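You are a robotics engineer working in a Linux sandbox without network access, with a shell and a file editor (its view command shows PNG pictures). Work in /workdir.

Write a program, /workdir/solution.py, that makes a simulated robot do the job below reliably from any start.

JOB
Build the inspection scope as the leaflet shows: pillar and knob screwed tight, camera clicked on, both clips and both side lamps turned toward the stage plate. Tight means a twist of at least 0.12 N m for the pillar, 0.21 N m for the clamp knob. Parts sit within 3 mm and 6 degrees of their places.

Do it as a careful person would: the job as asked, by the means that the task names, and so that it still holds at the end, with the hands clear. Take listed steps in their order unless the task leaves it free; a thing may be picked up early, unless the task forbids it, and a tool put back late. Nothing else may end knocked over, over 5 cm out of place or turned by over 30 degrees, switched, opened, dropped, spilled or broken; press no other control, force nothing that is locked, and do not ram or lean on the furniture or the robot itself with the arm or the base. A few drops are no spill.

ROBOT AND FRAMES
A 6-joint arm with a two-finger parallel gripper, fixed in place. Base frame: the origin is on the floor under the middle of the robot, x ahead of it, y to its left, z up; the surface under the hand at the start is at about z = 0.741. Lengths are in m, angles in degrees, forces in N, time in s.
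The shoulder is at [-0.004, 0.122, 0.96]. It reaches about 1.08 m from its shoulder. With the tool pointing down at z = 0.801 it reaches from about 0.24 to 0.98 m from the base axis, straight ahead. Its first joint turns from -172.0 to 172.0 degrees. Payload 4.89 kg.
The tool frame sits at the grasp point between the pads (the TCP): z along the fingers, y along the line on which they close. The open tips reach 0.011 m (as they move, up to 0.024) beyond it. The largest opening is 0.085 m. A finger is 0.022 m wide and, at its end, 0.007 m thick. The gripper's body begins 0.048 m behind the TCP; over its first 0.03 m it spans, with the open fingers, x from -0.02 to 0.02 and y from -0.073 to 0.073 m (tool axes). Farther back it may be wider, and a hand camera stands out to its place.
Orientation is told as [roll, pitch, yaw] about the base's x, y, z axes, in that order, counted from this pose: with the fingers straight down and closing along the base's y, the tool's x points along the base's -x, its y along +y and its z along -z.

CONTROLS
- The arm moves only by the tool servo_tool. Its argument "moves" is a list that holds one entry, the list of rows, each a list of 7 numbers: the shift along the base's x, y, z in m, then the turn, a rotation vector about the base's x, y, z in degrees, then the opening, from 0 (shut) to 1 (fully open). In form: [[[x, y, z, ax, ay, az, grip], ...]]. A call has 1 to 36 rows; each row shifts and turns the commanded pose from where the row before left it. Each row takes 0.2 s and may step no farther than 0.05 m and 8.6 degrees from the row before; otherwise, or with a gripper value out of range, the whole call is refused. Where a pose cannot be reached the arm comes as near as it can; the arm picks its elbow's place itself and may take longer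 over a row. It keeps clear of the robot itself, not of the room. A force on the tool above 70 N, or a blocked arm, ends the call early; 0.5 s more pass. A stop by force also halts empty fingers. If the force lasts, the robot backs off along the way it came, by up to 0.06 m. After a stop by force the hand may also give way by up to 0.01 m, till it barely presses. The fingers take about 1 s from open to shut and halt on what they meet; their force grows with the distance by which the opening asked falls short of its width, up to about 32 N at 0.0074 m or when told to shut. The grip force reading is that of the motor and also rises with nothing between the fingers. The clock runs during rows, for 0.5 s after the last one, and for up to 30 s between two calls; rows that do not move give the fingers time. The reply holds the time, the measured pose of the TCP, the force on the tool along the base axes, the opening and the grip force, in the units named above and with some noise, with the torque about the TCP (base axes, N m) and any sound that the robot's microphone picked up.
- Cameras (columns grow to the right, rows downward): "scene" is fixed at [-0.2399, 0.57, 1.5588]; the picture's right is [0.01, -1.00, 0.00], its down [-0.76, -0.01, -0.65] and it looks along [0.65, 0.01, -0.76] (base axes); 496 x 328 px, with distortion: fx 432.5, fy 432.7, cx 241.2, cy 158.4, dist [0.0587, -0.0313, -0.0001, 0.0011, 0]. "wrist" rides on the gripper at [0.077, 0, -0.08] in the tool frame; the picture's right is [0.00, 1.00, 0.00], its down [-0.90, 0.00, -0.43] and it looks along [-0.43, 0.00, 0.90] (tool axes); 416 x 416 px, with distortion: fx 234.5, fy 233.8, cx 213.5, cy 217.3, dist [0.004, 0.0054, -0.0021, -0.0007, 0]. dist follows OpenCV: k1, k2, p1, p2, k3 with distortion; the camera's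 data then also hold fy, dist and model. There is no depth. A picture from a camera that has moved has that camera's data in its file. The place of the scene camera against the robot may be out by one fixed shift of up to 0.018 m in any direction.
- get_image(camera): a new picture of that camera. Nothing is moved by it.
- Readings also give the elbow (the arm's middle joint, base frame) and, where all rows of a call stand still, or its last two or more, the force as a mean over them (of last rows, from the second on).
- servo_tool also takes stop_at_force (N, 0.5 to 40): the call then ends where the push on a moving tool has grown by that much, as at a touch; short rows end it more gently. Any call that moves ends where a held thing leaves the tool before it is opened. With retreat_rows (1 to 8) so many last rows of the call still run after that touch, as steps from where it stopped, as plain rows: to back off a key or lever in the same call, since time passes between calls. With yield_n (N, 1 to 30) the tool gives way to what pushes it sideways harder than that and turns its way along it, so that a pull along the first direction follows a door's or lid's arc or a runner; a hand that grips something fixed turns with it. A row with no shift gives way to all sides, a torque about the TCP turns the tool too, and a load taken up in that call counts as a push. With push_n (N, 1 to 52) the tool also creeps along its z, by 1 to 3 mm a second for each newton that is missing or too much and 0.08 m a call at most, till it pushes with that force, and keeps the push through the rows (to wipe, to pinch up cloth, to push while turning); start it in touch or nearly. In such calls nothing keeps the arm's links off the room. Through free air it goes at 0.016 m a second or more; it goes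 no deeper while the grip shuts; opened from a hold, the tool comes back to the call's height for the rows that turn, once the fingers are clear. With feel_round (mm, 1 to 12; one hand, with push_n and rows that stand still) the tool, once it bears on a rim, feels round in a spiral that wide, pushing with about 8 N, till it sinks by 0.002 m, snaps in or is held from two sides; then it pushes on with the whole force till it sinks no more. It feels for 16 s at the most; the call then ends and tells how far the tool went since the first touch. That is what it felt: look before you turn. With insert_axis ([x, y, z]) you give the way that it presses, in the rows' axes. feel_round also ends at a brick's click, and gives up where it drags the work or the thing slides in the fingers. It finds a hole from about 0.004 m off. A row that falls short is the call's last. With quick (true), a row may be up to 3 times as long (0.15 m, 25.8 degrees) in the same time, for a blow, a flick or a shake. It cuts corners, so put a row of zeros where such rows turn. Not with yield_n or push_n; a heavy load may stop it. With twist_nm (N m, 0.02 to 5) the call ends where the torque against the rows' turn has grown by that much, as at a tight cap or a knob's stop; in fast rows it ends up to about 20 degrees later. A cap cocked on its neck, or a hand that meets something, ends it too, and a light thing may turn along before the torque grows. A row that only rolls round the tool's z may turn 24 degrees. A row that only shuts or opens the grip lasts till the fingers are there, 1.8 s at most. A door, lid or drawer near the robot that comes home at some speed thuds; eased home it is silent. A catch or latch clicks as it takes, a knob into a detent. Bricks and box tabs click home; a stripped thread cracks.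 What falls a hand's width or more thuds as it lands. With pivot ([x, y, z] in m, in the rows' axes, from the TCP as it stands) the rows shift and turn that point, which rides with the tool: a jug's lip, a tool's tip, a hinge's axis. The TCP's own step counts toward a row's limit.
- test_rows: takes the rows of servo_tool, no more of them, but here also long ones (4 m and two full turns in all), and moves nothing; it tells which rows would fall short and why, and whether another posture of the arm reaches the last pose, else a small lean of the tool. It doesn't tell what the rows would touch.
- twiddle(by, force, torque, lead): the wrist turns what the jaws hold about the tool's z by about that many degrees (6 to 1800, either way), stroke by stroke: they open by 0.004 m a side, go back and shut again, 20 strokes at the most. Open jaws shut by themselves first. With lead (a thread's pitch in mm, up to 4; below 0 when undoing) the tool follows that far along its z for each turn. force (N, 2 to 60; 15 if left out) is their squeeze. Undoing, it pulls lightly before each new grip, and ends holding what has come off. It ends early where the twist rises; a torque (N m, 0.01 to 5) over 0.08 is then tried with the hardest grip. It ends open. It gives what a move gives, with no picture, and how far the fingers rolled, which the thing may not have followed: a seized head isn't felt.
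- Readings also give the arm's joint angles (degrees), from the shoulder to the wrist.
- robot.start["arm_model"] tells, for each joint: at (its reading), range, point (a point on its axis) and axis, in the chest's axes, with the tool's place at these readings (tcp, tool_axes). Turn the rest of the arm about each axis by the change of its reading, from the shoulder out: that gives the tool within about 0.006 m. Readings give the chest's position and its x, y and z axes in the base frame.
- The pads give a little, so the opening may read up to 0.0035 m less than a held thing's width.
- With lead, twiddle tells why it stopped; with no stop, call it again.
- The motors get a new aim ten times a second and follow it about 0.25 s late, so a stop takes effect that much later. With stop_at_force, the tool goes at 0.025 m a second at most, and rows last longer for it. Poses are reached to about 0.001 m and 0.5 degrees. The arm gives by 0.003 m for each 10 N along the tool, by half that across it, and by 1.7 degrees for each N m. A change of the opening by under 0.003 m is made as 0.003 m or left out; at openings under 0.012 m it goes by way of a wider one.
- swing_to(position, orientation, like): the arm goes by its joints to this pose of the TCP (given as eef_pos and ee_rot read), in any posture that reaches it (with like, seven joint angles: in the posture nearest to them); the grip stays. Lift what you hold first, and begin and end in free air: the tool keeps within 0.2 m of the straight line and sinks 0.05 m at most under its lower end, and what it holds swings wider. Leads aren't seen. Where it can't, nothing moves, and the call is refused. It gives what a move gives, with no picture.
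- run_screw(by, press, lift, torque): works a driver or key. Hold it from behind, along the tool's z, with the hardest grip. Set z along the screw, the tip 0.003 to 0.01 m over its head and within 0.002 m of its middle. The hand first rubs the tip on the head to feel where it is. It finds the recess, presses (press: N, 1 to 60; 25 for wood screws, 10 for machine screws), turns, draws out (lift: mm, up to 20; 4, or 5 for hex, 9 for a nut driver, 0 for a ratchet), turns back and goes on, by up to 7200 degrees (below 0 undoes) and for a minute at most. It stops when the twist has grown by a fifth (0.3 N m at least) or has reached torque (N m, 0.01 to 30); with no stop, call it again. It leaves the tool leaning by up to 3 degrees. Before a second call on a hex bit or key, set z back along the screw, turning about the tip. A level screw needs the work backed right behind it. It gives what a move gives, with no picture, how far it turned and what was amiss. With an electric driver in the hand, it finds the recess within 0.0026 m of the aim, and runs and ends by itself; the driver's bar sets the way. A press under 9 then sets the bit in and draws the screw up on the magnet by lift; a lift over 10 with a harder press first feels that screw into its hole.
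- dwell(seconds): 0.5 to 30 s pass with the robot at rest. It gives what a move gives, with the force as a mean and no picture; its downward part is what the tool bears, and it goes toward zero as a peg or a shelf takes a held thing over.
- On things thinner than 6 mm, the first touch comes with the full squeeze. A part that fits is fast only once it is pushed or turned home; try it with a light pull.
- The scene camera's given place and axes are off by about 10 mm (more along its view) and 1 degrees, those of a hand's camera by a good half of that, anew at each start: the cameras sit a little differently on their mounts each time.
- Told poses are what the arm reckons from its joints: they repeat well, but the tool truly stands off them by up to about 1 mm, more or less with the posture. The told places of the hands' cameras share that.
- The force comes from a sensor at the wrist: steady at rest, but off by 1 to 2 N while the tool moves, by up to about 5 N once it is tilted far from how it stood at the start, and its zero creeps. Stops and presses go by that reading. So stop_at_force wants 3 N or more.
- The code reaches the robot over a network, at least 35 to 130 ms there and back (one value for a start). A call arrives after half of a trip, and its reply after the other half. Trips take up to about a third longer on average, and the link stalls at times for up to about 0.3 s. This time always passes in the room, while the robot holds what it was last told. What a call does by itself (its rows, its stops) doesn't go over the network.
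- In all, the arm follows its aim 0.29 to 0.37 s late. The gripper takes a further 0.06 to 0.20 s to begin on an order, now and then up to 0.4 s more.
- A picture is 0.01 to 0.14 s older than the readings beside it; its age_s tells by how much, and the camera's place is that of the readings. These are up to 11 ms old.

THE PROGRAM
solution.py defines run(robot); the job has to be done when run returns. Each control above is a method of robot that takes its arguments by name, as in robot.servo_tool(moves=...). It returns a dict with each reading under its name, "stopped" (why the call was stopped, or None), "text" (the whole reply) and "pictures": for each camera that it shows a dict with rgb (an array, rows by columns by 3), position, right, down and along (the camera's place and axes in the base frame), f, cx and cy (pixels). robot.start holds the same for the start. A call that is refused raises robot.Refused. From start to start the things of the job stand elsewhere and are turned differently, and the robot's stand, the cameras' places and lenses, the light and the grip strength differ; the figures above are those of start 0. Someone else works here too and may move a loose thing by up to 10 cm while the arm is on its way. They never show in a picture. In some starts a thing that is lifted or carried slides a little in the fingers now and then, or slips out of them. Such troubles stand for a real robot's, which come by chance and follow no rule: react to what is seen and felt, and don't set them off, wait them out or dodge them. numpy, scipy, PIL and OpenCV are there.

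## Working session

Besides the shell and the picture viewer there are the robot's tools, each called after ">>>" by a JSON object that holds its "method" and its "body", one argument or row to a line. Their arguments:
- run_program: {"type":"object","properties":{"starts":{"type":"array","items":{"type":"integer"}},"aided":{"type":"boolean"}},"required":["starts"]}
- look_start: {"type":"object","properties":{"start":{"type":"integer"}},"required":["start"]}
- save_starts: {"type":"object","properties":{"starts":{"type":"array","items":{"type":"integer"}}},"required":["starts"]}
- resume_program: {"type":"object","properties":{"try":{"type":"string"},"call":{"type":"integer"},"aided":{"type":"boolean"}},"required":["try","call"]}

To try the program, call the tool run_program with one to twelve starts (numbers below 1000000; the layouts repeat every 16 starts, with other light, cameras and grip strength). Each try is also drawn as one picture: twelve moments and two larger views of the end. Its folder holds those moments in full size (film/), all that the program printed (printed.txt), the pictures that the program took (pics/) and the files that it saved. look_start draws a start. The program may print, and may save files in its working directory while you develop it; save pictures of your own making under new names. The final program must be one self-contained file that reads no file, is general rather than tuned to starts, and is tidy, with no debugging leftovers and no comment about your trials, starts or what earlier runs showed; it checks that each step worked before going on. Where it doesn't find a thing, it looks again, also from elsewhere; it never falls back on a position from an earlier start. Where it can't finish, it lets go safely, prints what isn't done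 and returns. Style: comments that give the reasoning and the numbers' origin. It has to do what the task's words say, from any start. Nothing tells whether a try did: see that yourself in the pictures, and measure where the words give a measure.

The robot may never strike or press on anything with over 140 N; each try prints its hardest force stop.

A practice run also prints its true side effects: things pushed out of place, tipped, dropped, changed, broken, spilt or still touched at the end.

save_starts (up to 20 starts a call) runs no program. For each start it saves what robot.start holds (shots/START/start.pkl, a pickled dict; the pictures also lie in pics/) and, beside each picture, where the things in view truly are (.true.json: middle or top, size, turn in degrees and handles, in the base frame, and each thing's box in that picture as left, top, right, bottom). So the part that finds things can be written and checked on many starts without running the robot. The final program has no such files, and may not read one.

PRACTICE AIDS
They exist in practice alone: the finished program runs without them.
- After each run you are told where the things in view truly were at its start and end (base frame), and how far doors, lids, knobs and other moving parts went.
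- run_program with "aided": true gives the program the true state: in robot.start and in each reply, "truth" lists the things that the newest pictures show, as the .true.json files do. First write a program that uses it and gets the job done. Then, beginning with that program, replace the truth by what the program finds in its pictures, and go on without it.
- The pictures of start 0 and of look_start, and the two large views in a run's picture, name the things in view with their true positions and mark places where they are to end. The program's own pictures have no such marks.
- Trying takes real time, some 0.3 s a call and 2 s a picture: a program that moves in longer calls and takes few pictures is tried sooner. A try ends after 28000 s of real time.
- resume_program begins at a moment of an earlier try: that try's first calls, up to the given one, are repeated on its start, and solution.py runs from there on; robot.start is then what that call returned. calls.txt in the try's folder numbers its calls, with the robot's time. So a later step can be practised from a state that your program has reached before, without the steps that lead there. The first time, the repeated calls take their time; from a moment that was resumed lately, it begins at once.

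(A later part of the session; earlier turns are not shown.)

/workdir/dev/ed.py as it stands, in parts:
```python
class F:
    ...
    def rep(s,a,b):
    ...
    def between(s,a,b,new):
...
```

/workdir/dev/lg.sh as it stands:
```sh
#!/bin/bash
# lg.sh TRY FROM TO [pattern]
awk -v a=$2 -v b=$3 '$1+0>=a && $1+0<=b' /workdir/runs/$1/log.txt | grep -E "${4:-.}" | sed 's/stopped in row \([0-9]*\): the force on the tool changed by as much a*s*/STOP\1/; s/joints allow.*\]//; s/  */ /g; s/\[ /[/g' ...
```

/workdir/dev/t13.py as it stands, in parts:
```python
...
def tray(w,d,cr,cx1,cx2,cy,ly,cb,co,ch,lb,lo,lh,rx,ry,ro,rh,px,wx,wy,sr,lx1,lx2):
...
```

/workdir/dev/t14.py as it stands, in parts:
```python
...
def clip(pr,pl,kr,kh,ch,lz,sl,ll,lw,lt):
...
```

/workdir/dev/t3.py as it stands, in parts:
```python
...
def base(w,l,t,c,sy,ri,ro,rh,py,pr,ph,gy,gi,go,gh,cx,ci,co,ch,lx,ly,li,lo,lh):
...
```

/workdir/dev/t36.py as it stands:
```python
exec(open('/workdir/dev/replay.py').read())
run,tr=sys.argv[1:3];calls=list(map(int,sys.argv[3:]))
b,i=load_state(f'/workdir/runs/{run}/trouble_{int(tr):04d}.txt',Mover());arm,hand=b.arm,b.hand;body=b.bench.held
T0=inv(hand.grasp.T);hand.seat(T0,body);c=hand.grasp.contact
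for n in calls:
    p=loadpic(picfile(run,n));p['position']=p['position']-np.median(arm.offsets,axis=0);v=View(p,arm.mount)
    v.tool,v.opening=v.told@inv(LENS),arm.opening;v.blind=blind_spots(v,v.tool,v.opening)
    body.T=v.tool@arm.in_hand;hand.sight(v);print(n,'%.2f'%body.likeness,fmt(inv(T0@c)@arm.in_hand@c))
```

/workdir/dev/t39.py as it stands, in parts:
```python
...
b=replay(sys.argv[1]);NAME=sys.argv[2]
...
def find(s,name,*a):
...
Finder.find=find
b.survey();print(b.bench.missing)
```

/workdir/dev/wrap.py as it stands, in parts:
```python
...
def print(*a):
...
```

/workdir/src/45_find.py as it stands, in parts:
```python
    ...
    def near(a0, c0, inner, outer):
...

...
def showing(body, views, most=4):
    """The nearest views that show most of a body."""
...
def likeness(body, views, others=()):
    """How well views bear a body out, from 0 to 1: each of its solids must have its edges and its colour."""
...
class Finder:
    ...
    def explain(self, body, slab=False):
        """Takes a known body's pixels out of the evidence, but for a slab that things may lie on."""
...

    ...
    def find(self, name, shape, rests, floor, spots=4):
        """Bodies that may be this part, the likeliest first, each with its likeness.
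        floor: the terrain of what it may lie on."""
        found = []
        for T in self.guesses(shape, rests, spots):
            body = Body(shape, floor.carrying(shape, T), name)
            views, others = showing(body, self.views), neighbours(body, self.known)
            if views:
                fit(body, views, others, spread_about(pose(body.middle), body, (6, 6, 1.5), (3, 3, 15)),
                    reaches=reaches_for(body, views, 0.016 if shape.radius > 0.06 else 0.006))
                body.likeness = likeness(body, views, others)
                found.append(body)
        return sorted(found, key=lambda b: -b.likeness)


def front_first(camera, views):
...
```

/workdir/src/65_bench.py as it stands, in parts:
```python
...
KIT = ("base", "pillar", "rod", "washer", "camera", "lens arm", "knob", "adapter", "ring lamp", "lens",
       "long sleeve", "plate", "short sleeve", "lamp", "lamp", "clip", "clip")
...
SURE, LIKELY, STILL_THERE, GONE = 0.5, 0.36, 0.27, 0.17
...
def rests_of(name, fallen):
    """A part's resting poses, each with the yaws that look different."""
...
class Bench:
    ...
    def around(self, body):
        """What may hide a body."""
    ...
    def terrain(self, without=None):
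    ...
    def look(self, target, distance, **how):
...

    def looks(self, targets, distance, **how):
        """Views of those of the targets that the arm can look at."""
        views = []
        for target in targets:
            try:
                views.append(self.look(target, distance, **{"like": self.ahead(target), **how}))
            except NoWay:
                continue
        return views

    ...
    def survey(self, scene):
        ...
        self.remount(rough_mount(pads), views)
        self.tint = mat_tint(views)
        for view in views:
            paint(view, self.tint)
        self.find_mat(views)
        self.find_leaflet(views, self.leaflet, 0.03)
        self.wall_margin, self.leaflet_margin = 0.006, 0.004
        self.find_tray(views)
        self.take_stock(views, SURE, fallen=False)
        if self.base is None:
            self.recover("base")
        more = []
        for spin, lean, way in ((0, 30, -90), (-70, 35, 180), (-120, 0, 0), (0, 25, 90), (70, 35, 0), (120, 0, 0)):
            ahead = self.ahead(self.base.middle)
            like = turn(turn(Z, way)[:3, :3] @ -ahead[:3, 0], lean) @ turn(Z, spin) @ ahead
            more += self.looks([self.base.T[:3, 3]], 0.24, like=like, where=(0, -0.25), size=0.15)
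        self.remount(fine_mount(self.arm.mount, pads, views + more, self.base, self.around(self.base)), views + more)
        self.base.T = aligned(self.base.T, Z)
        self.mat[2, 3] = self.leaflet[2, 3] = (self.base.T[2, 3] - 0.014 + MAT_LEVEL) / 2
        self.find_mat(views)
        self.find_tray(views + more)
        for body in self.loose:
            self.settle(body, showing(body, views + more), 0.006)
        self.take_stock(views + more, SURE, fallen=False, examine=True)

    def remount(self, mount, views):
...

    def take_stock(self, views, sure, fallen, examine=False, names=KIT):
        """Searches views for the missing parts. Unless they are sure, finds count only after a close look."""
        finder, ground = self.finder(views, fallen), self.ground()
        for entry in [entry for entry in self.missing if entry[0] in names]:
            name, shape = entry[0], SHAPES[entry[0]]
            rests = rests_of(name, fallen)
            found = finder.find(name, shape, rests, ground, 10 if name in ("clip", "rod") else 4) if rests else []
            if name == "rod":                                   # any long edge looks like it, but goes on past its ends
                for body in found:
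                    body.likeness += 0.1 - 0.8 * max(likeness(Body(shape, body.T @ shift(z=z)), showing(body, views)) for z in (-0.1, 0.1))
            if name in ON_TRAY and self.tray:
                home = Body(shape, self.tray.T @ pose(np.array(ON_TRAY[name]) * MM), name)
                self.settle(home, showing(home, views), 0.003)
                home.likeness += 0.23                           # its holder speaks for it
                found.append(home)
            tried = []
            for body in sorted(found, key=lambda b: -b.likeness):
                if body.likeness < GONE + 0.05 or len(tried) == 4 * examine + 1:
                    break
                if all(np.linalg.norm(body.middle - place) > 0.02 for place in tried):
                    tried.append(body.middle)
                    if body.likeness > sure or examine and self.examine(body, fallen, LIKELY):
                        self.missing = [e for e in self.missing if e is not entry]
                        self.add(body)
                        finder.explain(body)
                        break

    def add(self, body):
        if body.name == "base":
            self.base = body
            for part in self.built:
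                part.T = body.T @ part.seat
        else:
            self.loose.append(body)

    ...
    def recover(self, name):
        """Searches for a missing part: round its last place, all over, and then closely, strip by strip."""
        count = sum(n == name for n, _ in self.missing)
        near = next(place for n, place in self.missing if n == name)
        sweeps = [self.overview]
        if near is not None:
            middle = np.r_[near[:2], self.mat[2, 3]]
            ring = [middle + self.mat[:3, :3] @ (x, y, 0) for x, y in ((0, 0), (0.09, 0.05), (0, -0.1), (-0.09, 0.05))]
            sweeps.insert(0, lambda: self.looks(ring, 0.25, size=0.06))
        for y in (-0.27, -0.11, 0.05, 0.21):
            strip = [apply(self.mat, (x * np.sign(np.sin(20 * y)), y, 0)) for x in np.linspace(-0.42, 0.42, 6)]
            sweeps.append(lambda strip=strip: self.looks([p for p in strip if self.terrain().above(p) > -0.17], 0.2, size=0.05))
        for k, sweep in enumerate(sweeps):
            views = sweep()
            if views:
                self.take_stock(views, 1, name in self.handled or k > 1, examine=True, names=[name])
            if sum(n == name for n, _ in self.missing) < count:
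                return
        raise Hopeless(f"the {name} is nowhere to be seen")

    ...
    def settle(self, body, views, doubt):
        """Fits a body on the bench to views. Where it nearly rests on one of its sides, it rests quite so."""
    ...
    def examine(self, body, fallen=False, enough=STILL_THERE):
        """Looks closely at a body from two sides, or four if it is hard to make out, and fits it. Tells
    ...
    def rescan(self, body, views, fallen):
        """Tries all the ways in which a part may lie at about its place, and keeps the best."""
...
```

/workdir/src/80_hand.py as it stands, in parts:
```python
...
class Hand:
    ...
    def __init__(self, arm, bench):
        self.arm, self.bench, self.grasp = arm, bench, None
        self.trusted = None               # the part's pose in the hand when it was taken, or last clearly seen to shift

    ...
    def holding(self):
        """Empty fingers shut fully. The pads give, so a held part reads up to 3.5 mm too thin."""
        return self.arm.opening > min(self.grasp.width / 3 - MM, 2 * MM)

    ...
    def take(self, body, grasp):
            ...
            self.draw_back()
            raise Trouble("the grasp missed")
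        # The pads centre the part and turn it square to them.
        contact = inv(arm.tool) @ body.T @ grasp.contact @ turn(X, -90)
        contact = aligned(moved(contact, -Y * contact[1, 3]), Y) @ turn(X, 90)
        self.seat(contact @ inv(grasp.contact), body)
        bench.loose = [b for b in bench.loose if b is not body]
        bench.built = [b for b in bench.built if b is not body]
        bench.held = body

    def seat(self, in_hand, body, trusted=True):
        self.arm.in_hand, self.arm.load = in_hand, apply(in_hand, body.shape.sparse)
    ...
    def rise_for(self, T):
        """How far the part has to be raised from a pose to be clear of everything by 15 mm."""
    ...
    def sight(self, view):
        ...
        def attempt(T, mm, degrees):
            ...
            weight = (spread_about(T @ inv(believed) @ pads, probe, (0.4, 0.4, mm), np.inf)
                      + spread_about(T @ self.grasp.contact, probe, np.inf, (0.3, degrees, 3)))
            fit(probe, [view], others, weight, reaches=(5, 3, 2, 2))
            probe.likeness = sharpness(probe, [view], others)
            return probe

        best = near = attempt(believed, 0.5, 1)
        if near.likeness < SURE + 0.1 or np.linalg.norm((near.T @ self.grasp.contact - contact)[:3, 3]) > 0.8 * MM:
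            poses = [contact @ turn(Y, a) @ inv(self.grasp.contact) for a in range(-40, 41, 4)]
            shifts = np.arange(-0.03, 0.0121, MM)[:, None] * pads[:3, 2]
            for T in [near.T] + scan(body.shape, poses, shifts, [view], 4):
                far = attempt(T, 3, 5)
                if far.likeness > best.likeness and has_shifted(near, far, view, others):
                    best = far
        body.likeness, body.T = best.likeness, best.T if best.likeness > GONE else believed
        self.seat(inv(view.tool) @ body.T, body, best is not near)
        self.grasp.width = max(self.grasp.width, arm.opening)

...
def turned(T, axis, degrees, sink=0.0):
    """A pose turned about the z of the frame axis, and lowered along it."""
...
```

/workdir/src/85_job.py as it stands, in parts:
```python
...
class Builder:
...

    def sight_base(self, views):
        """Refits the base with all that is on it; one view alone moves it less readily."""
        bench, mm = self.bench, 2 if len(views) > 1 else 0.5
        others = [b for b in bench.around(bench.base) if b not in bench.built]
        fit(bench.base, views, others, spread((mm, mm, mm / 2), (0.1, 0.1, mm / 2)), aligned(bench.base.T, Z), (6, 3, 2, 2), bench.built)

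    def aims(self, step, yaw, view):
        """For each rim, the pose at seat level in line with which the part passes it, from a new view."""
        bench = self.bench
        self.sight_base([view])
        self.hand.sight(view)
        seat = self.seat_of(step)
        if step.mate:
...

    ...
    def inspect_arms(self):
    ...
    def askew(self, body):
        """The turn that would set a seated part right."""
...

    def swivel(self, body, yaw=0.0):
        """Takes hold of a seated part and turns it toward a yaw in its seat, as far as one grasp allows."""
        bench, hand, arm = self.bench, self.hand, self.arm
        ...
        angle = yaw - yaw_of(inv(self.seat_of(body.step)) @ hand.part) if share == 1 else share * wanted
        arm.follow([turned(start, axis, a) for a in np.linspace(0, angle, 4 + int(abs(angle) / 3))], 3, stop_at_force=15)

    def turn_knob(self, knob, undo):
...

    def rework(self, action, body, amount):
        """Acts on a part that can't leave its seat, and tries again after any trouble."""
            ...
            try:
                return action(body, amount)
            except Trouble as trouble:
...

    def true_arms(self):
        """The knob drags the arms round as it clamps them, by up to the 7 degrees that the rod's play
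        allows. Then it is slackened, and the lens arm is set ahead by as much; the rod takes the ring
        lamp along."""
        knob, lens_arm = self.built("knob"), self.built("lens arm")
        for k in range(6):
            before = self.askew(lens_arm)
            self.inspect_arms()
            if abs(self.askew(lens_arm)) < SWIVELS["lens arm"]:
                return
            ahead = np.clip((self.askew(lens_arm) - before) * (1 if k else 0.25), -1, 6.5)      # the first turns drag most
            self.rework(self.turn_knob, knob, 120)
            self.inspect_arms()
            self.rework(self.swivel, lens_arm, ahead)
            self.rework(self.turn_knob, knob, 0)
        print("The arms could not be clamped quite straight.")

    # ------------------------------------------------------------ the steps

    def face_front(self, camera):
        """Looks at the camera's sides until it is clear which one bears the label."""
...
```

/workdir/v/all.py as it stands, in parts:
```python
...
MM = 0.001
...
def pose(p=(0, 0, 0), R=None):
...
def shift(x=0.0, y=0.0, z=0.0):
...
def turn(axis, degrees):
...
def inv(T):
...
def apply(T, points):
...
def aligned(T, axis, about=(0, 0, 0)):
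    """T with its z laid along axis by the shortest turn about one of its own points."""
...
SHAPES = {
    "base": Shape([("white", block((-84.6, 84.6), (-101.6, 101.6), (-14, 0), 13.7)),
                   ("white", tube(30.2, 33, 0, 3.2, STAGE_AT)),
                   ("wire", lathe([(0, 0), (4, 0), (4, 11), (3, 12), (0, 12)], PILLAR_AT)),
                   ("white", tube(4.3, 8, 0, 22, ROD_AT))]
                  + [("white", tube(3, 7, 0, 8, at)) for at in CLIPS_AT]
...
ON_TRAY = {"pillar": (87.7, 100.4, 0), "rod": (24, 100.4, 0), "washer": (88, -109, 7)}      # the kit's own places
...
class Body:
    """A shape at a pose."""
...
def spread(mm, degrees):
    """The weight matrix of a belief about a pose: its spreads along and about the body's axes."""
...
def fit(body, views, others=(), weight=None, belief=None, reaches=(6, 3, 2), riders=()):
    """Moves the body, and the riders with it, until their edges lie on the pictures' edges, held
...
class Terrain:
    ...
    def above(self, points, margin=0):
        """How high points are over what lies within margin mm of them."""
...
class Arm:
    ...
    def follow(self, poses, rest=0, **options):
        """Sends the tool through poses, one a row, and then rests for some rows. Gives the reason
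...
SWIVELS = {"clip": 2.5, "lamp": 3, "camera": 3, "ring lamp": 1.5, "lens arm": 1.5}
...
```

```bash
cd /workdir && cat > /tmp/e.py <<'EOF'
exec(open('dev/ed.py').read())
f=F('src/45_find.py')
f.rep('''        """Bodies that may be this part, the likeliest first, each with its likeness.
        floor: the terrain of what it may lie on."""''','''        """Bodies that may be this part, one for each place, the likeliest first.
        floor: the terrain of what it may lie on."""''')
f.rep('''                found.append(body)
        return sorted(found, key=lambda b: -b.likeness)
''','''                found.append(body)
        found.sort(key=lambda b: -b.likeness)
        return [b for k, b in enumerate(found) if all(np.linalg.norm(b.middle - a.middle) > 0.02 for a in found[:k])]
''')
f=F('src/65_bench.py')
f.between('''    def take_stock(''','''    def add(self''','''    def take_stock(self, views, examine=False, fallen=False, names=KIT):
        """Searches views for the missing parts. Finds count if they are sure, or else after a close look."""
        finder, ground = self.finder(views, fallen), self.ground()
        for entry in [entry for entry in self.missing if entry[0] in names]:
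            name, shape = entry[0], SHAPES[entry[0]]
            rests = rests_of(name, fallen)
            found = finder.find(name, shape, rests, ground, 10 if name in ("clip", "rod") else 4) if rests else []
            for body in found:
                seen = showing(body, views)
                if name == "rod":                               # any long edge looks like it, but goes on past its ends
                    body.likeness += 0.1 - 0.8 * max(likeness(Body(shape, body.T @ shift(z=z)), seen) for z in (-0.1, 0.1))
                elif examine and seen and shape.radius < 0.05 and body.likeness < SURE:
                    self.rescan(body, seen, fallen)             # with its shadow, colour places a small part poorly
            if name in ON_TRAY and self.tray:
                home = Body(shape, self.tray.T @ pose(np.array(ON_TRAY[name]) * MM), name)
                self.settle(home, showing(home, views), 0.003)
                home.likeness += 0.23                           # its holder speaks for it
                found.append(home)
            for body in sorted(found, key=lambda b: -b.likeness)[:5]:
                if body.likeness > GONE + 0.05 and self.examine(body, fallen, LIKELY) if examine else body.likeness > SURE:
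                    self.missing = [e for e in self.missing if e is not entry]
                    self.add(body)
                    finder.explain(body)
                    break

''')
f.rep("self.take_stock(views, SURE, fallen=False)","self.take_stock(views)")
f.rep("        self.take_stock(views + more, SURE, fallen=False, examine=True)\n","        self.take_stock(views + more)\n        self.take_stock(views + more, examine=True)\n")
f.between('''        for y in (-0.27, -0.11, 0.05, 0.21):''','''            if sum(n == name''','''        for spin, y in itertools.product((0, 90), (-0.27, -0.11, 0.05, 0.21)):
            strip = [apply(self.mat, (x * np.sign(np.sin(20 * y)), y, 0)) for x in np.linspace(-0.42, 0.42, 6)]
            sweeps.append(functools.partial(self.looks, [p for p in strip if self.terrain().above(p) > -0.17], 0.2, spin, size=0.05))
        for k, sweep in enumerate(sweeps):
            views = sweep()
            if views:
                self.take_stock(views, examine=True, fallen=name in self.handled or k > 1, names=[name])
''')
f.rep('''    def looks(self, targets, distance, **how):
        """Views of those of the targets that the arm can look at."""''','''    def looks(self, targets, distance, spin=0, **how):
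        """Views of those of the targets that the arm can look at."""''')
f.rep('''{"like": self.ahead(target), **how}''','''{"like": turn(Z, spin) @ self.ahead(target), **how}''')
f.rep("round its last place, all over, and then closely, strip by strip.","round its last place, all over, then closely by strips from two sides.")

f=F('src/80_hand.py')
f.rep('''        """Empty fingers shut fully. The pads give, so a held part reads up to 3.5 mm too thin."""
        return self.arm.opening > min(self.grasp.width / 3 - MM, 2 * MM)''','''        """Empty fingers shut fully; even a clip's blade keeps them 0.8 mm apart."""
        return self.arm.opening > min(self.first_width / 2 - 0.1 * MM, 2 * MM)''')
f.rep('''        self.trusted = None               # the part's''','''        self.first_width = 0.0            # the opening read when the part was taken
        self.trusted = None               # the part's''')
f.rep('''        bench.held = body

''','''        bench.held, self.first_width = body, arm.opening

''')
f.rep('''            poses = [contact @ turn(Y, a) @ inv(self.grasp.contact) for a in range(-40, 41, 4)]
''','''            # Just over a surface, the part's shadow joins its outline and makes it seem turned.
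            may_turn = near.likeness < 0.4 or self.rise_for(believed) < 5 * MM
            poses = [contact @ turn(Y, a) @ inv(self.grasp.contact) for a in (range(-40, 41, 4) if may_turn else [0])]
''')
f.rep("far = attempt(T, 3, 5)","far = attempt(T, 3, 5 if may_turn else 0.5)")

f=F('src/85_job.py')
f.between('''    def sight_base(''','''    def aims(''','''    def sight_base(self, views):
        """Refits the base with what is on it. One view alone moves it less readily, and needs all the
        edges that it can get; with more, the parts that can turn in their seats are left out."""
        bench, mm = self.bench, 2 if len(views) > 1 else 0.5
        riders = [b for b in bench.built if len(views) == 1 or b.name not in SWIVELS]
        others = [b for b in bench.around(bench.base) if b not in riders]
        fit(bench.base, views, others, spread((mm, mm, mm / 2), (0.1, 0.1, mm / 2)), aligned(bench.base.T, Z), (6, 3, 2, 2), riders)
        for body in bench.built:
            body.T = bench.base.T @ body.seat

''')
f.rep('''    def swivel(self, body, yaw=0.0):
        """Takes hold of a seated part and turns it toward a yaw in its seat, as far as one grasp allows."""''','''    def swivel(self, body, yaw=0.0, beyond=0.0):
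        """Takes hold of a seated part and turns it toward a yaw in its seat, as far as one grasp
        allows. It first goes on beyond that by so many degrees."""''')
f.rep('''        arm.follow([turned(start, axis, a) for a in np.linspace(0, angle, 4 + int(abs(angle) / 3))], 3, stop_at_force=15)
''','''        angles = [*np.linspace(0, angle + beyond, 4 + int(abs(angle) / 3)), *[angle + beyond] * 3, angle + beyond / 2, angle]
        arm.follow([turned(start, axis, a) for a in angles], 3, stop_at_force=15)
''')
f.rep("def rework(self, action, body, amount):","def rework(self, action, body, *amounts):")
f.rep("return action(body, amount)","return action(body, *amounts)")
f.between('''        """The knob drags the arms round''','''    # ------------------------------------------------------------ the steps''','''        """The knob drags the arms round as it clamps them, by up to the 7 degrees that the rod's play
        allows. Then it is slackened, and the lens arm is set ahead by as much as a short turn of the
        knob drags it. The rod takes the ring lamp along, 3 degrees behind the lens arm."""
        knob, lens_arm, ring_lamp = map(self.built, ("knob", "lens arm", "ring lamp"))
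        drags = []
        for k in range(7):
            before = self.askew(lens_arm)
            self.inspect_arms()
            if abs(self.askew(lens_arm)) < 0.9 + 0.15 * k and self.askew(ring_lamp) < 1.5 + 0.3 * k:
                return
            drags.append(self.askew(lens_arm) - before)
            ahead = np.clip(np.mean(drags[1:]) if k else min(1.5, drags[0]), -1, 6.5)       # the first turns drag most
            self.rework(self.turn_knob, knob, 120)
            self.inspect_arms()
            self.rework(self.swivel, lens_arm, ahead, max(0.0, 3.3 - ahead) * (self.askew(ring_lamp) > 0.7))
            self.rework(self.turn_knob, knob, 0)
        print("The arms could not be clamped quite straight.")

''')
EOF
python /tmp/e.py; sed -i 's/self.take_stock(views, SURE/XX/' dev/*.py; python dev/t39.py 027_start40 clip; python dev/t36.py 026_start42 237 75 78 81 84; python dev/t36.py 026_start42 641 633 635 638
```

```text
find clip 9 [(0.55, array([   5., -237.])), (0.31, array([ 177., -342.])), (0.26, array([333., -26.])), (0.22, array([ 159., -158.])), (0.15, array([ 253., -175.]))] tray [ 232.64 -123.88    2.93    0.13   -0.     -0.09] []
find clip 9 [(0.33, array([ 261., -301.])), (0.31, array([ 177., -342.])), (0.26, array([333., -26.])), (0.22, array([ 159., -158.])), (0.15, array([ 253., -175.]))] tray [ 232.64 -123.88    2.93    0.13   -0.     -0.09] []
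find clip 15 [(0.36, array([  94., -307.])), (0.33, array([ 123., -307.])), (0.32, array([ -93., -307.])), (0.26, array([ 152., -152.])), (0.26, array([ 263., -304.]))] tray [ 231.27 -123.49    4.67   -0.02   -0.11    0.04] []
find clip 15 [(0.36, array([  94., -307.])), (0.33, array([ 123., -307.])), (0.32, array([ -93., -307.])), (0.26, array([ 152., -152.])), (0.26, array([ 263., -304.]))] tray [ 231.27 -123.49    4.67   -0.02   -0.11    0.04] []
[('clip', None)]
75 0.35 [-0.33 -0.03 -0.68 -0.03 -0.05  0.14]
78 0.33 [-0.11 -0.34  0.03  0.2   0.48  0.18]
81 0.32 [ 0.06 -0.26 -3.79  0.16 -0.34  0.  ]
84 0.30 [ 0.17 -0.25 -3.82  0.24 -0.52 -0.02]
633 0.57 [ 0.07 -0.02 -0.35  0.05  0.48 -0.21]
635 0.65 [ 0.28 -0.04 -0.42  0.1   1.41  0.43]
638 0.51 [ 0.21  0.04 -0.32  0.08  1.44 -1.05]
```

```bash
cd /workdir && sed -i 's/^b.survey();print(b.bench.missing)/orr=Bench.rescan\ndef rescan(s,body,*a):\n    t=time.time();p=body.likeness;orr(s,body,*a);print("  rescan",body.name,"%.2f %.2f %.1fs"%(p,body.likeness,time.time()-t),np.round(apply(inv(s.mat),body.middle)*1000))\nBench.rescan=rescan\nb.survey();print(b.bench.missing)/' dev/t39.py; python dev/t39.py 027_start40 clip | grep -v ^find; P='sight|PRINT|plan|took|home|confirm|exam|set_down|recov|STOP|stopped'; dev/lg.sh 027_start32 1288 1385 "$P" 130;  dev/lg.sh 027_start44 626 865 "PRINT|took|exam|recov|inspect" 130 | head -50
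```

```text
  rescan knob 0.47 0.47 0.3s [230.  50.  13.]
  rescan knob 0.47 0.47 0.2s [231.  49.  14.]
  rescan knob 0.46 0.46 0.2s [231.  49.  14.]
  rescan clip 0.36 0.36 1.2s [  94. -307.    6.]
  rescan clip 0.33 0.33 1.1s [ 123. -307.    7.]
  rescan clip 0.32 0.32 0.6s [ -93. -307.    5.]
  rescan clip 0.26 0.26 1.4s [ 152. -152.   13.]
  rescan clip 0.26 0.31 1.1s [ 245. -308.    7.]
  rescan clip 0.20 0.24 1.0s [331. -25.  11.]
  rescan clip 0.15 0.15 1.2s [ 243. -173.   10.]
[('clip', None)]
1293 examine adapter True 0.56 [-0.43 0.1 -0.1 -0.54 0.61 6.54] tilt 0 [305. 82. 20.]
1293 plan adapter 2.5 lean 19/19 True [0.52 1.93 25. ]
1300 took adapter w31.6 [-0.22 0. 0.16 0. -0.1 -0. ]
1302 sight adapter 0.39 [0.37 -0.01 0.05 0.04 0.39 -0.3 ]
1303 travel/carry [571. 681.7 1033.3] F [-0.7 0.2 -0.3] M [0 -16 1] w0.0 stopped in row 19: the held thing left the tool; the comm
1303 PRINT adapter: stopped in row 19: the held thing left the tool; the commanded pose is now the measured one
1306 confirm adapter False 0.39 [92.47 48.35 73.37 -5.01 2.1 -37.88]
1322 examine adapter True 0.48 [0.55 0.6 0.38 1.65 -0.44 0.28] tilt 91 [88. -122. 16.]
1322 recovered adapter
1332 examine adapter True 0.46 [-0.27 -1.13 -0.27 -2.35 0.47 -0.06] tilt 91 [88. -122. 16.]
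1332 plan adapter 4.0 lean 9/8 False [4. 0.09 25. ]
1339 took adapter w31.6 [-0.44 0. 0.29 0. -0.03 -0. ]
1341 sight adapter 0.46 [0.08 0.27 0.28 0.13 -0.6 -0.26]
1344 sight adapter 0.47 [-0.68 -0.18 0.35 -0.11 -1.23 -0.28]
1346 set_down/attempt [255.2 727.3 776. ] F [-0.2 0.2 0.7] M [0 -8 4] w31.6 STOP11
1358 examine adapter True 0.53 [0.39 0.06 0.26 -0.13 -0.3 -0.11] tilt 90 [-180. -221. 15.]
1358 plan adapter 4.4 lean 44/45 True [3.98 -0.39 29. ]
1365 took adapter w31.3 [0.51 0. -0. 0. -0.08 0. ]
1367 sight adapter 0.62 [0.13 -0.01 -0.08 0. 0.06 -0.05]
1370 sight adapter 0.87 [0.01 0.08 0.06 -0.02 0.18 -0.08]
1373 sight adapter 0.82 [0.01 0. 0.05 -0. 0.03 0.08]
1376 sight adapter 0.87 [-0.02 -0. -0.04 0.01 0.01 0.01]
1380 lower/attempt [479. 697.6 958. ] F [-1.8 -1.3 2.7] M [5 -19 -22] w31.3 STOP11
1380 home [-0.02 -0.12 0.17] [0.64 -0.24 1.17]
1385 confirm adapter True 0.74 [0.42 0.71 -0.04 -0.26 -0.64 164.76]
636 examine knob True 0.51 [-0.4 -0.18 -0.02 0.03 0.96 -2.23] tilt 0 [-12. -292. 14.]
643 took knob w31.6 [-0.48 0. -0.69 0. 0.02 -0. ]
797 inspect arm lens arm 0.53 [-0.06 0.24 -0.68 -0.07 0.35 -4.11]
799 inspect arm ring lamp 0.46 [-0.09 -0.12 -0.07 0.02 0.07 -3.54]
806 took knob w32.0 [0.17 0. 0.08 0. 0.01 -0. ]
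823 inspect arm lens arm 0.57 [-1.31 0.42 -0.44 -0.37 0.61 -2.04]
825 inspect arm ring lamp 0.45 [-0.82 0.03 0.2 0.01 -0.76 -2.6 ]
832 took lens arm w21.9 [-0.37 0. 0.25 0. -0.27 -0. ]
839 inspect arm lens arm 0.54 [-1.05 0.8 -0.67 -0.2 0.09 1.25]
846 took knob w32.0 [-0.11 0. 0.44 0. -0.09 -0. ]
863 inspect arm lens arm 0.55 [-0.12 0.75 -1.23 -0.06 1.04 -0.43]
865 inspect arm ring lamp 0.43 [-0.24 0.28 -0.53 0.16 0.55 -1.93]
```

```bash
cd /workdir && ls && wc -l src/*.py && cat build.sh && cat dev/t39.py && cat dev/t38.py
```

```text
build.sh
dev
pics
runs
shots
solution.py
src
start0
v
    99 src/10_geometry.py
   132 src/20_shapes.py
    69 src/30_models.py
   223 src/40_fit.py
   279 src/45_find.py
   158 src/50_arm.py
    58 src/55_terrain.py
   211 src/60_motion.py
    54 src/62_calibrate.py
   298 src/65_bench.py
   234 src/70_grasp.py
    39 src/75_steps.py
   218 src/80_hand.py
   491 src/85_job.py
  2563 total
#!/bin/bash
# build.sh LAST [try step]
cd /workdir; cat src/*.py dev/wrap.py > solution.py
echo "LAST=$1" >> solution.py
if [ -n "$2" ]; then f=$(ls runs/$2*/state_$(printf %02d $3).txt); echo "STATE='$(cut -d' ' -f2 $f)'" >> solution.py; echo "resume $(dirname $f) call $(cut -d' ' -f1 $f)"; else echo "STATE=None" >> solution.py; fi
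python -c "import ast;ast.parse(open('solution.py').read())"
exec(open('/workdir/dev/replay.py').read())
b=replay(sys.argv[1]);NAME=sys.argv[2]
of=Finder.find
def find(s,name,*a):
    r=of(s,name,*a);seen=[]
    for x in r:
        if all(np.linalg.norm(x.middle-y.middle)>.02 for y in seen): seen.append(x)
    if name==NAME: print('find',name,len(s.views),[(round(x.likeness,2),np.round(apply(inv(s.mat),x.middle)*1000)[:2]) for x in seen[:5]],'tray',b.bench.tray and fmt(inv(s.mat)@b.bench.tray.T),[(p.name,np.round(apply(inv(s.mat),p.middle)*1000)[:2]) for p in b.bench.loose if np.linalg.norm(apply(inv(s.mat),p.middle)[:2]-(.152,-.153))<.06])
    return r
Finder.find=find
orr=Bench.rescan
def rescan(s,body,*a):
    t=time.time();p=body.likeness;orr(s,body,*a);print("  rescan",body.name,"%.2f %.2f %.1fs"%(p,body.likeness,time.time()-t),np.round(apply(inv(s.mat),body.middle)*1000))
Bench.rescan=rescan
b.survey();print(b.bench.missing)
exec(open('/workdir/dev/replay.py').read())
run='027_start40'
b,i=load_state(f'/workdir/runs/{run}/trouble_end.txt',Mover());arm=b.arm;B=b.bench
print([(p.name,p.middle.round(3)*1000) for p in B.loose if p.name=='clip'],B.tray is not None)
files=sorted(glob.glob(f'/workdir/runs/{run}/pics/*_wrist.json'),key=lambda f:int(os.path.basename(f).split('_')[0]))[1:]
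V=[]
for f in files:
    p=loadpic(f);p['position']=p['position']-np.median(arm.offsets,axis=0);v=View(p,arm.mount);v.tool,v.opening=v.told@inv(LENS),FULL;v.blind=blind_spots(v,v.tool,v.opening);v.file=f;V.append(paint(v,B.tint))
for target in ([.417,.548,.75],[.58,.504,.755]):
    if all(np.linalg.norm(p.middle-target)>.02 for p in B.loose): break
print(target,apply(inv(B.mat),np.array(target))*1000)
body=Body(SHAPES['clip'],pose(np.array(target)),'clip');S=showing(body,V,6)
def cm(v,k):
    w=copy.copy(v);w.rgb=np.dstack([v.colours[k]]*3);return w
print(SHAPES['clip'].colours)
cv2.imwrite('/workdir/v/a.png',np.vstack([np.hstack([overlay(f(v),np.array(target),50,2.4,[],'%s %.2f'%(v.file[-14:-11],np.linalg.norm(v.eye-target))) for v in S]) for f in(lambda v:v,lambda v:cm(v,'steel'),lambda v:cm(v,'wire'))]))
G=B.ground()
for lo,hi in((0,9),(0,15),(0,len(V))):
    F_=B.finder(V[lo:hi],False);r=F_.find('clip',SHAPES['clip'],rests_of('clip',False),G,10)
    seen=[]
    for x in r:
        if all(np.linalg.norm(x.middle-y.middle)>.02 for y in seen): seen.append(x)
    print(hi,[(round(x.likeness,2),np.round(apply(inv(B.mat),x.middle)*1000)[:2]) for x in seen])
    print('  colour order',[np.round(apply(inv(B.mat),T[:3,3])*1000)[:2] for T in F_.guesses(SHAPES['clip'],rests_of('clip',False),10)][::6])
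x=min(r,key=lambda x:np.linalg.norm(x.middle-target)-x.likeness*.1);B.settle(x,S[:4],.004);B.rescan(x,S[:4],False);print(x.likeness,x.middle,tilt_of(x.T))
for v in showing(x,V,14): print(v.file[-14:-11],'%.2f %.2f'%(np.linalg.norm(v.eye-target),likeness(x,[v],B.around(x))),np.round(unit(x.middle-v.eye),2),np.median(steps_across(v,visible_edges(v,x),2)[1][:,0]).round(3))
x2=[p for p in B.loose if p.name=='clip'][0]
print([round(likeness(x2,[v],B.around(x2)),2) for v in showing(x2,V,8)])
```

```bash
cd /workdir && cat src/45_find.py
```

```text
# ---------------------------------------------------------------- finding things

def ramp(x, zero, one):
    return np.clip((x - zero) / (one - zero), 0, 1)


def tints(rgb):
    """Log brightness, log green/red and log blue/green. Light and colour cast only add to these."""
    r, g, b = cv2.split(cv2.GaussianBlur(rgb.astype(np.float32), (0, 0), 0.9) + 4)
    return np.dstack([np.log((r + g + b) / 3), np.log(g / r), np.log(b / g)])


def mat_tint(views):
    """The tints of the mat, the only large teal thing, as one camera shows them."""
    t = np.concatenate([tints(v.rgb)[~v.blind] for v in views])
    return np.median(t[(t[:, 1] > 0.15) & (np.abs(t[:, 2]) < 0.22)], axis=0)


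def paint(view, mat):
    """Gives the view a map for each colour, from 0 to 255. The numbers are tints measured against the mat's."""
    light, a, c = cv2.split(tints(view.rgb) - mat.astype(np.float32))

    def near(a0, c0, inner, outer):
        return ramp(np.hypot(a - a0, c - c0), outer, inner)

    teal = cv2.resize(near(0, 0, 0.07, 0.14) * ~view.blind, None, None, 1 / 8, 1 / 8, cv2.INTER_AREA)
    lit, share = (cv2.GaussianBlur(m, (0, 0), 6) for m in (teal * cv2.resize(light, teal.shape[::-1]), teal))
    shade = light - cv2.resize(lit / (share + 0.02), light.shape[::-1])      # against the mat nearby

    # Steel is a mirror: greyish, and unlike its surroundings on every side. Printed lines and the
    # borders of large things are not steel.
    n = int(np.clip(6.5 / max(view.eye[2] - MAT_LEVEL, 0.1), 18, 45))       # about 28 mm, in pixels
    wide, fine = (tints(cv2.medianBlur(view.rgb, size)) for size in (n * 3 // 2 | 1, 5))

    def unlike(difference):
        d = np.abs(difference)
        return np.maximum(ramp(d[..., 0], 0.04, 0.14), ramp(np.hypot(d[..., 1], d[..., 2]), 0.02, 0.06))

    around, (h, w) = np.pad(wide, ((n, n), (n, n), (0, 0)), "edge"), light.shape
    sides = [(round(n + n * np.sin(t)), round(n + n * np.cos(t))) for t in np.arange(8) * np.pi / 4]
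    odd = np.min([unlike(fine - around[i:i + h, j:j + w]) for i, j in sides], axis=0)
    border = unlike(cv2.morphologyEx(wide, cv2.MORPH_GRADIENT, np.ones((3, 3), np.uint8)) / 1.5)
    grey = near(-0.33, -0.04, 0.17, 0.33) * ramp(shade, -0.9, -0.6)
    view.colours = {
        "teal": near(0, 0, 0.07, 0.14),
        "wood": near(-0.6, -0.32, 0.08, 0.16),
        "tray": near(-0.31, 0, 0.03, 0.06) * ramp(light, -0.6, -0.3),
        "white": near(-0.36, -0.06, 0.04, 0.08) * ramp(light, -0.1, 0.25),
        "lit": np.maximum(near(-0.36, -0.06, 0.04, 0.08) * ramp(light, -0.3, 0), near(-0.45, -0.56, 0.12, 0.22)),
        "black": near(-0.3, 0, 0.15, 0.3) * ramp(shade, -0.15, -0.45),
        "blue": ramp(c, 0.1, 0.2),
        "brass": ramp(c, -0.45, -0.65) * ramp(a, -1.1, -0.9),
        "red": ramp(a, -0.75, -0.95) * ramp(c, -0.5, -0.35),
        "steel": grey * odd * (1 - border),
        "wire": grey * np.maximum(odd, unlike(tints(view.rgb) - fine)),
    }
    view.colours = {name: (255 * m + 0.5).astype(np.uint8) for name, m in view.colours.items()}
    return view


def silhouette(view, body, first_solid=0):
    """The pixels that a body covers, from one of its solids on."""
    mask = np.zeros(view.blind.shape, np.uint8)
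    c = apply(inv(view.T) @ body.T, body.shape.triangles[body.shape.triangle_solid >= first_solid])
    c = c[(c[:, :, 2].min(1) > 0.02) & (np.linalg.det(c) < 0)]
    for corners in np.round(view.pixels(c) * 8).astype(np.int32):
        cv2.fillConvexPoly(mask, corners, 1, shift=3)
    return mask


def find_rectangle(views, inside, outside, size, around, reach, pitch, yaws):
    """The level rectangle that holds the most of one colour and the least of the others, within
    reach of a pose and at its height."""
    steps = np.arange(-reach, reach, pitch)
    grid = apply(around, np.stack([*np.meshgrid(steps, steps), np.zeros((len(steps),) * 2)], -1))
    votes, count = 0.0, 0.3
    for view in views:
        c = apply(inv(view.T), grid)
        uv = view.pixels(c)
        seen = view.shows(uv) & (c[..., 2] > 0.05)
        votes += seen * sample(view.colours[inside] / 255 - sum(view.colours[name] / 255 for name in outside), uv)
        count += seen
    votes, found = (votes / count).astype(np.float32), []
    for yaw in yaws:
        M = cv2.getRotationMatrix2D((reach / pitch,) * 2, float(yaw), 1)
        box = tuple(int(n) | 1 for n in np.asarray(size) / pitch)
        _, best, _, at = cv2.minMaxLoc(cv2.blur(cv2.warpAffine(votes, M, votes.shape), box, borderType=cv2.BORDER_CONSTANT))
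        found.append((best, yaw, *(cv2.invertAffineTransform(M) @ (*at, 1) * pitch - reach)))
    best, yaw, x, y = max(found)
    return around @ shift(x, y) @ turn(Z, yaw), best


def showing(body, views, most=4):
    """The nearest views that show most of a body."""
    points = apply(body.T, body.shape.skin[::max(1, len(body.shape.skin) // 30)])
    ranked = []
    for view in views:
        share = view.shows(view.project(points)).mean() * (apply(inv(view.T), body.middle)[2] > 0.03)
        if share > 0.4:
            ranked.append((np.linalg.norm(view.eye - body.middle) / share, len(ranked), view))
    return [view for _, _, view in sorted(ranked)[:most]]


def reaches_for(body, views, doubt):
    """Search ranges in pixels, from one that covers a doubt in metres down to the finest."""
    first = np.clip(doubt * views[0].focal[0] / np.linalg.norm(views[0].eye - body.middle), 3, 20)
    return tuple(np.geomspace(first, 2, 2 + int(np.log(first / 2) / 0.55)).round())


def edges_found(body, views, others, rivals=()):
    """For each solid of a body, how many of its edge points lie on an edge that runs the right
    way, and how many were sought. The edges of rivals don't count."""
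    edges = np.zeros((2, len(body.shape.colours)))
    for view in views:
        m = Match(view, body, others, 2)
        residuals, weights = m.equations(1.3)[:2]
        at, n = m.e.uv + m.e.normal * residuals[:, None], m.e.normal
        across, along = (((sample(view.smooth, at + d) - sample(view.smooth, at - d)) ** 2).sum(1)
                         for d in (n * 0.8, n[:, ::-1] * (0.8, -0.8)))
        own = ~claimed(view, m.e, rivals)
        np.add.at(edges[0], body.shape.solid[m.e.index], own * weights * across / (across + 2 * along + 1e-3))
        np.add.at(edges[1], body.shape.solid[m.e.index], own)
    return edges


def sharpness(body, views, others=()):
    """The share of a body's edges that are found. It serves where the hand's shade spoils the colours."""
    found, sought = edges_found(body, views, others).sum(1)
    return float(found / (sought + 5))


def likeness(body, views, others=()):
    """How well views bear a body out, from 0 to 1: each of its solids must have its edges and its colour."""
    s = body.shape
    edges, colours = edges_found(body, views, others, others), np.zeros((2, len(s.colours)))
    pick = np.arange(0, len(s.skin), max(1, len(s.skin) // 150))
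    for view in views:
        eye, points = apply(inv(body.T), view.eye), apply(body.T, s.skin[pick])
        uv = view.project(points)
        seen = ((unit(eye - s.skin[pick]) * s.skin_normals[pick]).sum(1) > 0.3) & view.shows(uv)
        seen[seen] = ~s.hides(eye, s.skin[pick[seen]])
        for other in others:
            seen[seen] = ~other.hides(view.eye, points[seen])
        for k, name in enumerate(s.colours):
            values = sample(view.colours[name], uv[seen & (s.skin_solid[pick] == k)])
            colours[:, k] += values.sum() / 255, len(values)
    if not edges[1].any():
        return 0.0
    scores = (edges[0] / (edges[1] + 3) + 0.02) * (0.15 + 0.85 * ramp((colours[0] + 0.4) / (colours[1] + 1), 0, 0.5))
    return float(np.exp(np.average(np.log(scores), weights=np.sqrt(edges[1]))))


def neighbours(body, bodies, reach=0.12):
    return [b for b in bodies if b is not body and b.shape is not MAT
            and np.linalg.norm(b.middle - body.middle) < b.shape.radius + body.shape.radius + reach]


class Finder:
    """Searches a stretch of the bench in a set of views. Colours, looked up at several heights, give
    the likely places of a shape in each of its resting poses; its edges then decide between them."""
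    PITCH = 3 * MM
    HEIGHTS = np.array([0, 6, 12, 20, 30, 45, 65, 90, 120]) * MM

    def __init__(self, views, mat, middle=(0, -0.04), half=(0.51, 0.34)):
        self.views, self.mat = views, mat
        xs, ys = (np.arange(m - h, m + h, self.PITCH) for m, h in zip(middle, half))
        self.grid = np.stack([*np.meshgrid(xs, ys), np.zeros((len(ys), len(xs)))], -1)
        self.free = [v.shows(np.moveaxis(np.indices(v.blind.shape)[::-1], 0, -1)).astype(np.uint8) for v in views]
        self.known, self.places = [], {}

    def explain(self, body, slab=False):
        """Takes a known body's pixels out of the evidence, but for a slab that things may lie on."""
        self.known.append(body)
        for view, free in zip(self.views, self.free):
            mask = silhouette(view, body, int(slab))
            free[cv2.dilate(mask, np.ones((3, 3), np.uint8)) > 0] = 0

    def evidence(self, colour, level):
        if level not in self.places:
            self.places[level] = []
            for view in self.views:
                c = apply(inv(view.T) @ self.mat, self.grid + Z * self.HEIGHTS[level])
                uv = np.clip(view.pixels(c), -9, 999).astype(np.float32)
                weight = (c[..., 2] > 0.05) * 0.1 / (c * c).sum(-1)
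                self.places[level].append((cv2.convertMaps(uv, None, cv2.CV_16SC2), weight.astype(np.float16)))
        total, count = np.zeros((2, *self.grid.shape[:2]), np.float32)
        for view, free, (maps, weight) in zip(self.views, self.free, self.places[level]):
            weight = weight.astype(np.float32) / 255
            total += weight * cv2.remap(view.colours[colour] * free, *maps, cv2.INTER_LINEAR)
            count += weight * cv2.remap(255 * free, *maps, cv2.INTER_LINEAR)
        return total / (count + 0.25)

    def template(self, shape, rest):
        """(x, y, level, colour, weight): points on the shape count for it, points just beside it against."""
        skin, normals = apply(rest, shape.skin), shape.skin_normals @ rest[:3, :3].T
        names = shape.colours[shape.skin_solid]
        upper = np.nonzero(normals[:, 2] > -0.3)[0]
        on = upper[np.linspace(0, len(upper) - 1, 36).astype(int)]
        inner = skin[on] - normals[on] * 2 * MM
        near = cKDTree(skin[:, :2])
        low, high = skin.min(0)[:2] - 0.012, skin.max(0)[:2] + 0.012
        beside = np.stack(np.meshgrid(*(np.arange(a, b, 2 * MM) for a, b in zip(low, high))), -1).reshape(-1, 2)
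        distance, nearest = near.query(beside)
        ring = np.nonzero((distance > 6 * MM) & (distance < 9 * MM))[0]
        ring = ring[np.linspace(0, len(ring) - 1, 24).astype(int)]
        tops = [skin[i, 2].max() for i in near.query_ball_point(skin[nearest[ring], :2], 4 * MM)]
        rows = [(*p, name, 1 / 36) for p, name in zip(inner, names[on])]
        rows += [(*p, z, name, -0.7 / 24) for p, z, name in zip(beside[ring], tops, names[nearest[ring]])]
        return [(x, y, int(np.abs(self.HEIGHTS - z).argmin()), name, w) for x, y, z, name, w in rows]

    def guesses(self, shape, rests, spots):
        """Poses on the mat's level at the likeliest spots, a few for each."""
        pad, maps, layers, poses = 50, {}, [], []
        rows, columns = self.grid.shape[:2]
        for rest, yaws in rests:
            template = self.template(shape, rest)
            for _, _, level, colour, _ in template:
                if (colour, level) not in maps:
                    maps[colour, level] = np.pad(self.evidence(colour, level), pad)
            for yaw in yaws:
                R, score = turn(Z, yaw), np.zeros((rows, columns), np.float32)
                for x, y, level, colour, weight in template:
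                    j, i = np.round(R[:2, :2] @ (x, y) / self.PITCH).astype(int) + pad
                    score += np.float32(weight) * maps[colour, level][i:i + rows, j:j + columns]
                layers.append(score)
                poses.append(R @ rest)
        best, found = functools.reduce(np.maximum, layers), []
        floor = max(0.06, 0.3 * best.max())
        for _ in range(spots):
            i, j = np.unravel_index(best.argmax(), best.shape)
            if best[i, j] < floor:
                break
            window = np.s_[max(i - 3, 0):i + 4, max(j - 3, 0):j + 4]
            peaks, kept = np.array([layer[window].max() for layer in layers]), []
            for k in np.argsort(-peaks):
                if peaks[k] > 0.6 * peaks.max() and len(kept) < 8 and all(turn_between(poses[k], T) > 35 for T in kept):
                    kept.append(poses[k])
                    place = self.grid[window].reshape(-1, 3)[layers[k][window].argmax()]
                    found.append(self.mat @ moved(poses[k], place))
            best[max(i - 5, 0):i + 6, max(j - 5, 0):j + 6] = 0
        return found

    def find(self, name, shape, rests, floor, spots=4):
        """Bodies that may be this part, one for each place, the likeliest first.
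        floor: the terrain of what it may lie on."""
        found = []
        for T in self.guesses(shape, rests, spots):
            body = Body(shape, floor.carrying(shape, T), name)
            views, others = showing(body, self.views), neighbours(body, self.known)
            if views:
                fit(body, views, others, spread_about(pose(body.middle), body, (6, 6, 1.5), (3, 3, 15)),
                    reaches=reaches_for(body, views, 0.016 if shape.radius > 0.06 else 0.006))
                body.likeness = likeness(body, views, others)
                found.append(body)
        found.sort(key=lambda b: -b.likeness)
        return [b for k, b in enumerate(found) if all(np.linalg.norm(b.middle - a.middle) > 0.02 for a in found[:k])]


def front_first(camera, views):
    """The camera's pose with its label toward -y, and how clearly the views show that. The label
    is a light band 29 mm up one face, and a dark port lies 22.5 mm up the face opposite."""
    def mark(face, view, width, height):
        u, v = np.meshgrid(np.linspace(-width, width, 12), np.linspace(-1.5, 1.5, 3))
        patches = [view.project(apply(face, np.dstack([u, 0 * u - 23, v + z]) * MM)) for z in (height, 37, 15)]
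        if unit(view.eye - apply(face, (0, -0.023, 0.026))) @ -face[:3, 1] < 0.3 or not view.shows(np.array(patches)).all():
            return np.nan
        middle, above, below = (np.log(sample(view.smooth, p)[..., 1].mean() + 5) for p in patches)
        return np.median([middle - above, middle - below, 0])

    def seen(marks):
        marks = [m for m in marks if not np.isnan(m)]
        return np.mean(marks) if marks else 0.0

    faces = [camera.T @ turn(Z, 90 * k) for k in range(4)]
    scores = np.array([seen(mark(faces[k], v, 12, 29) for v in views) - seen(mark(faces[k - 2], v, 4.5, 22.5) for v in views)
                       for k in range(4)])
    return faces[scores.argmax()], scores.max() - np.sort(scores)[-2]
```

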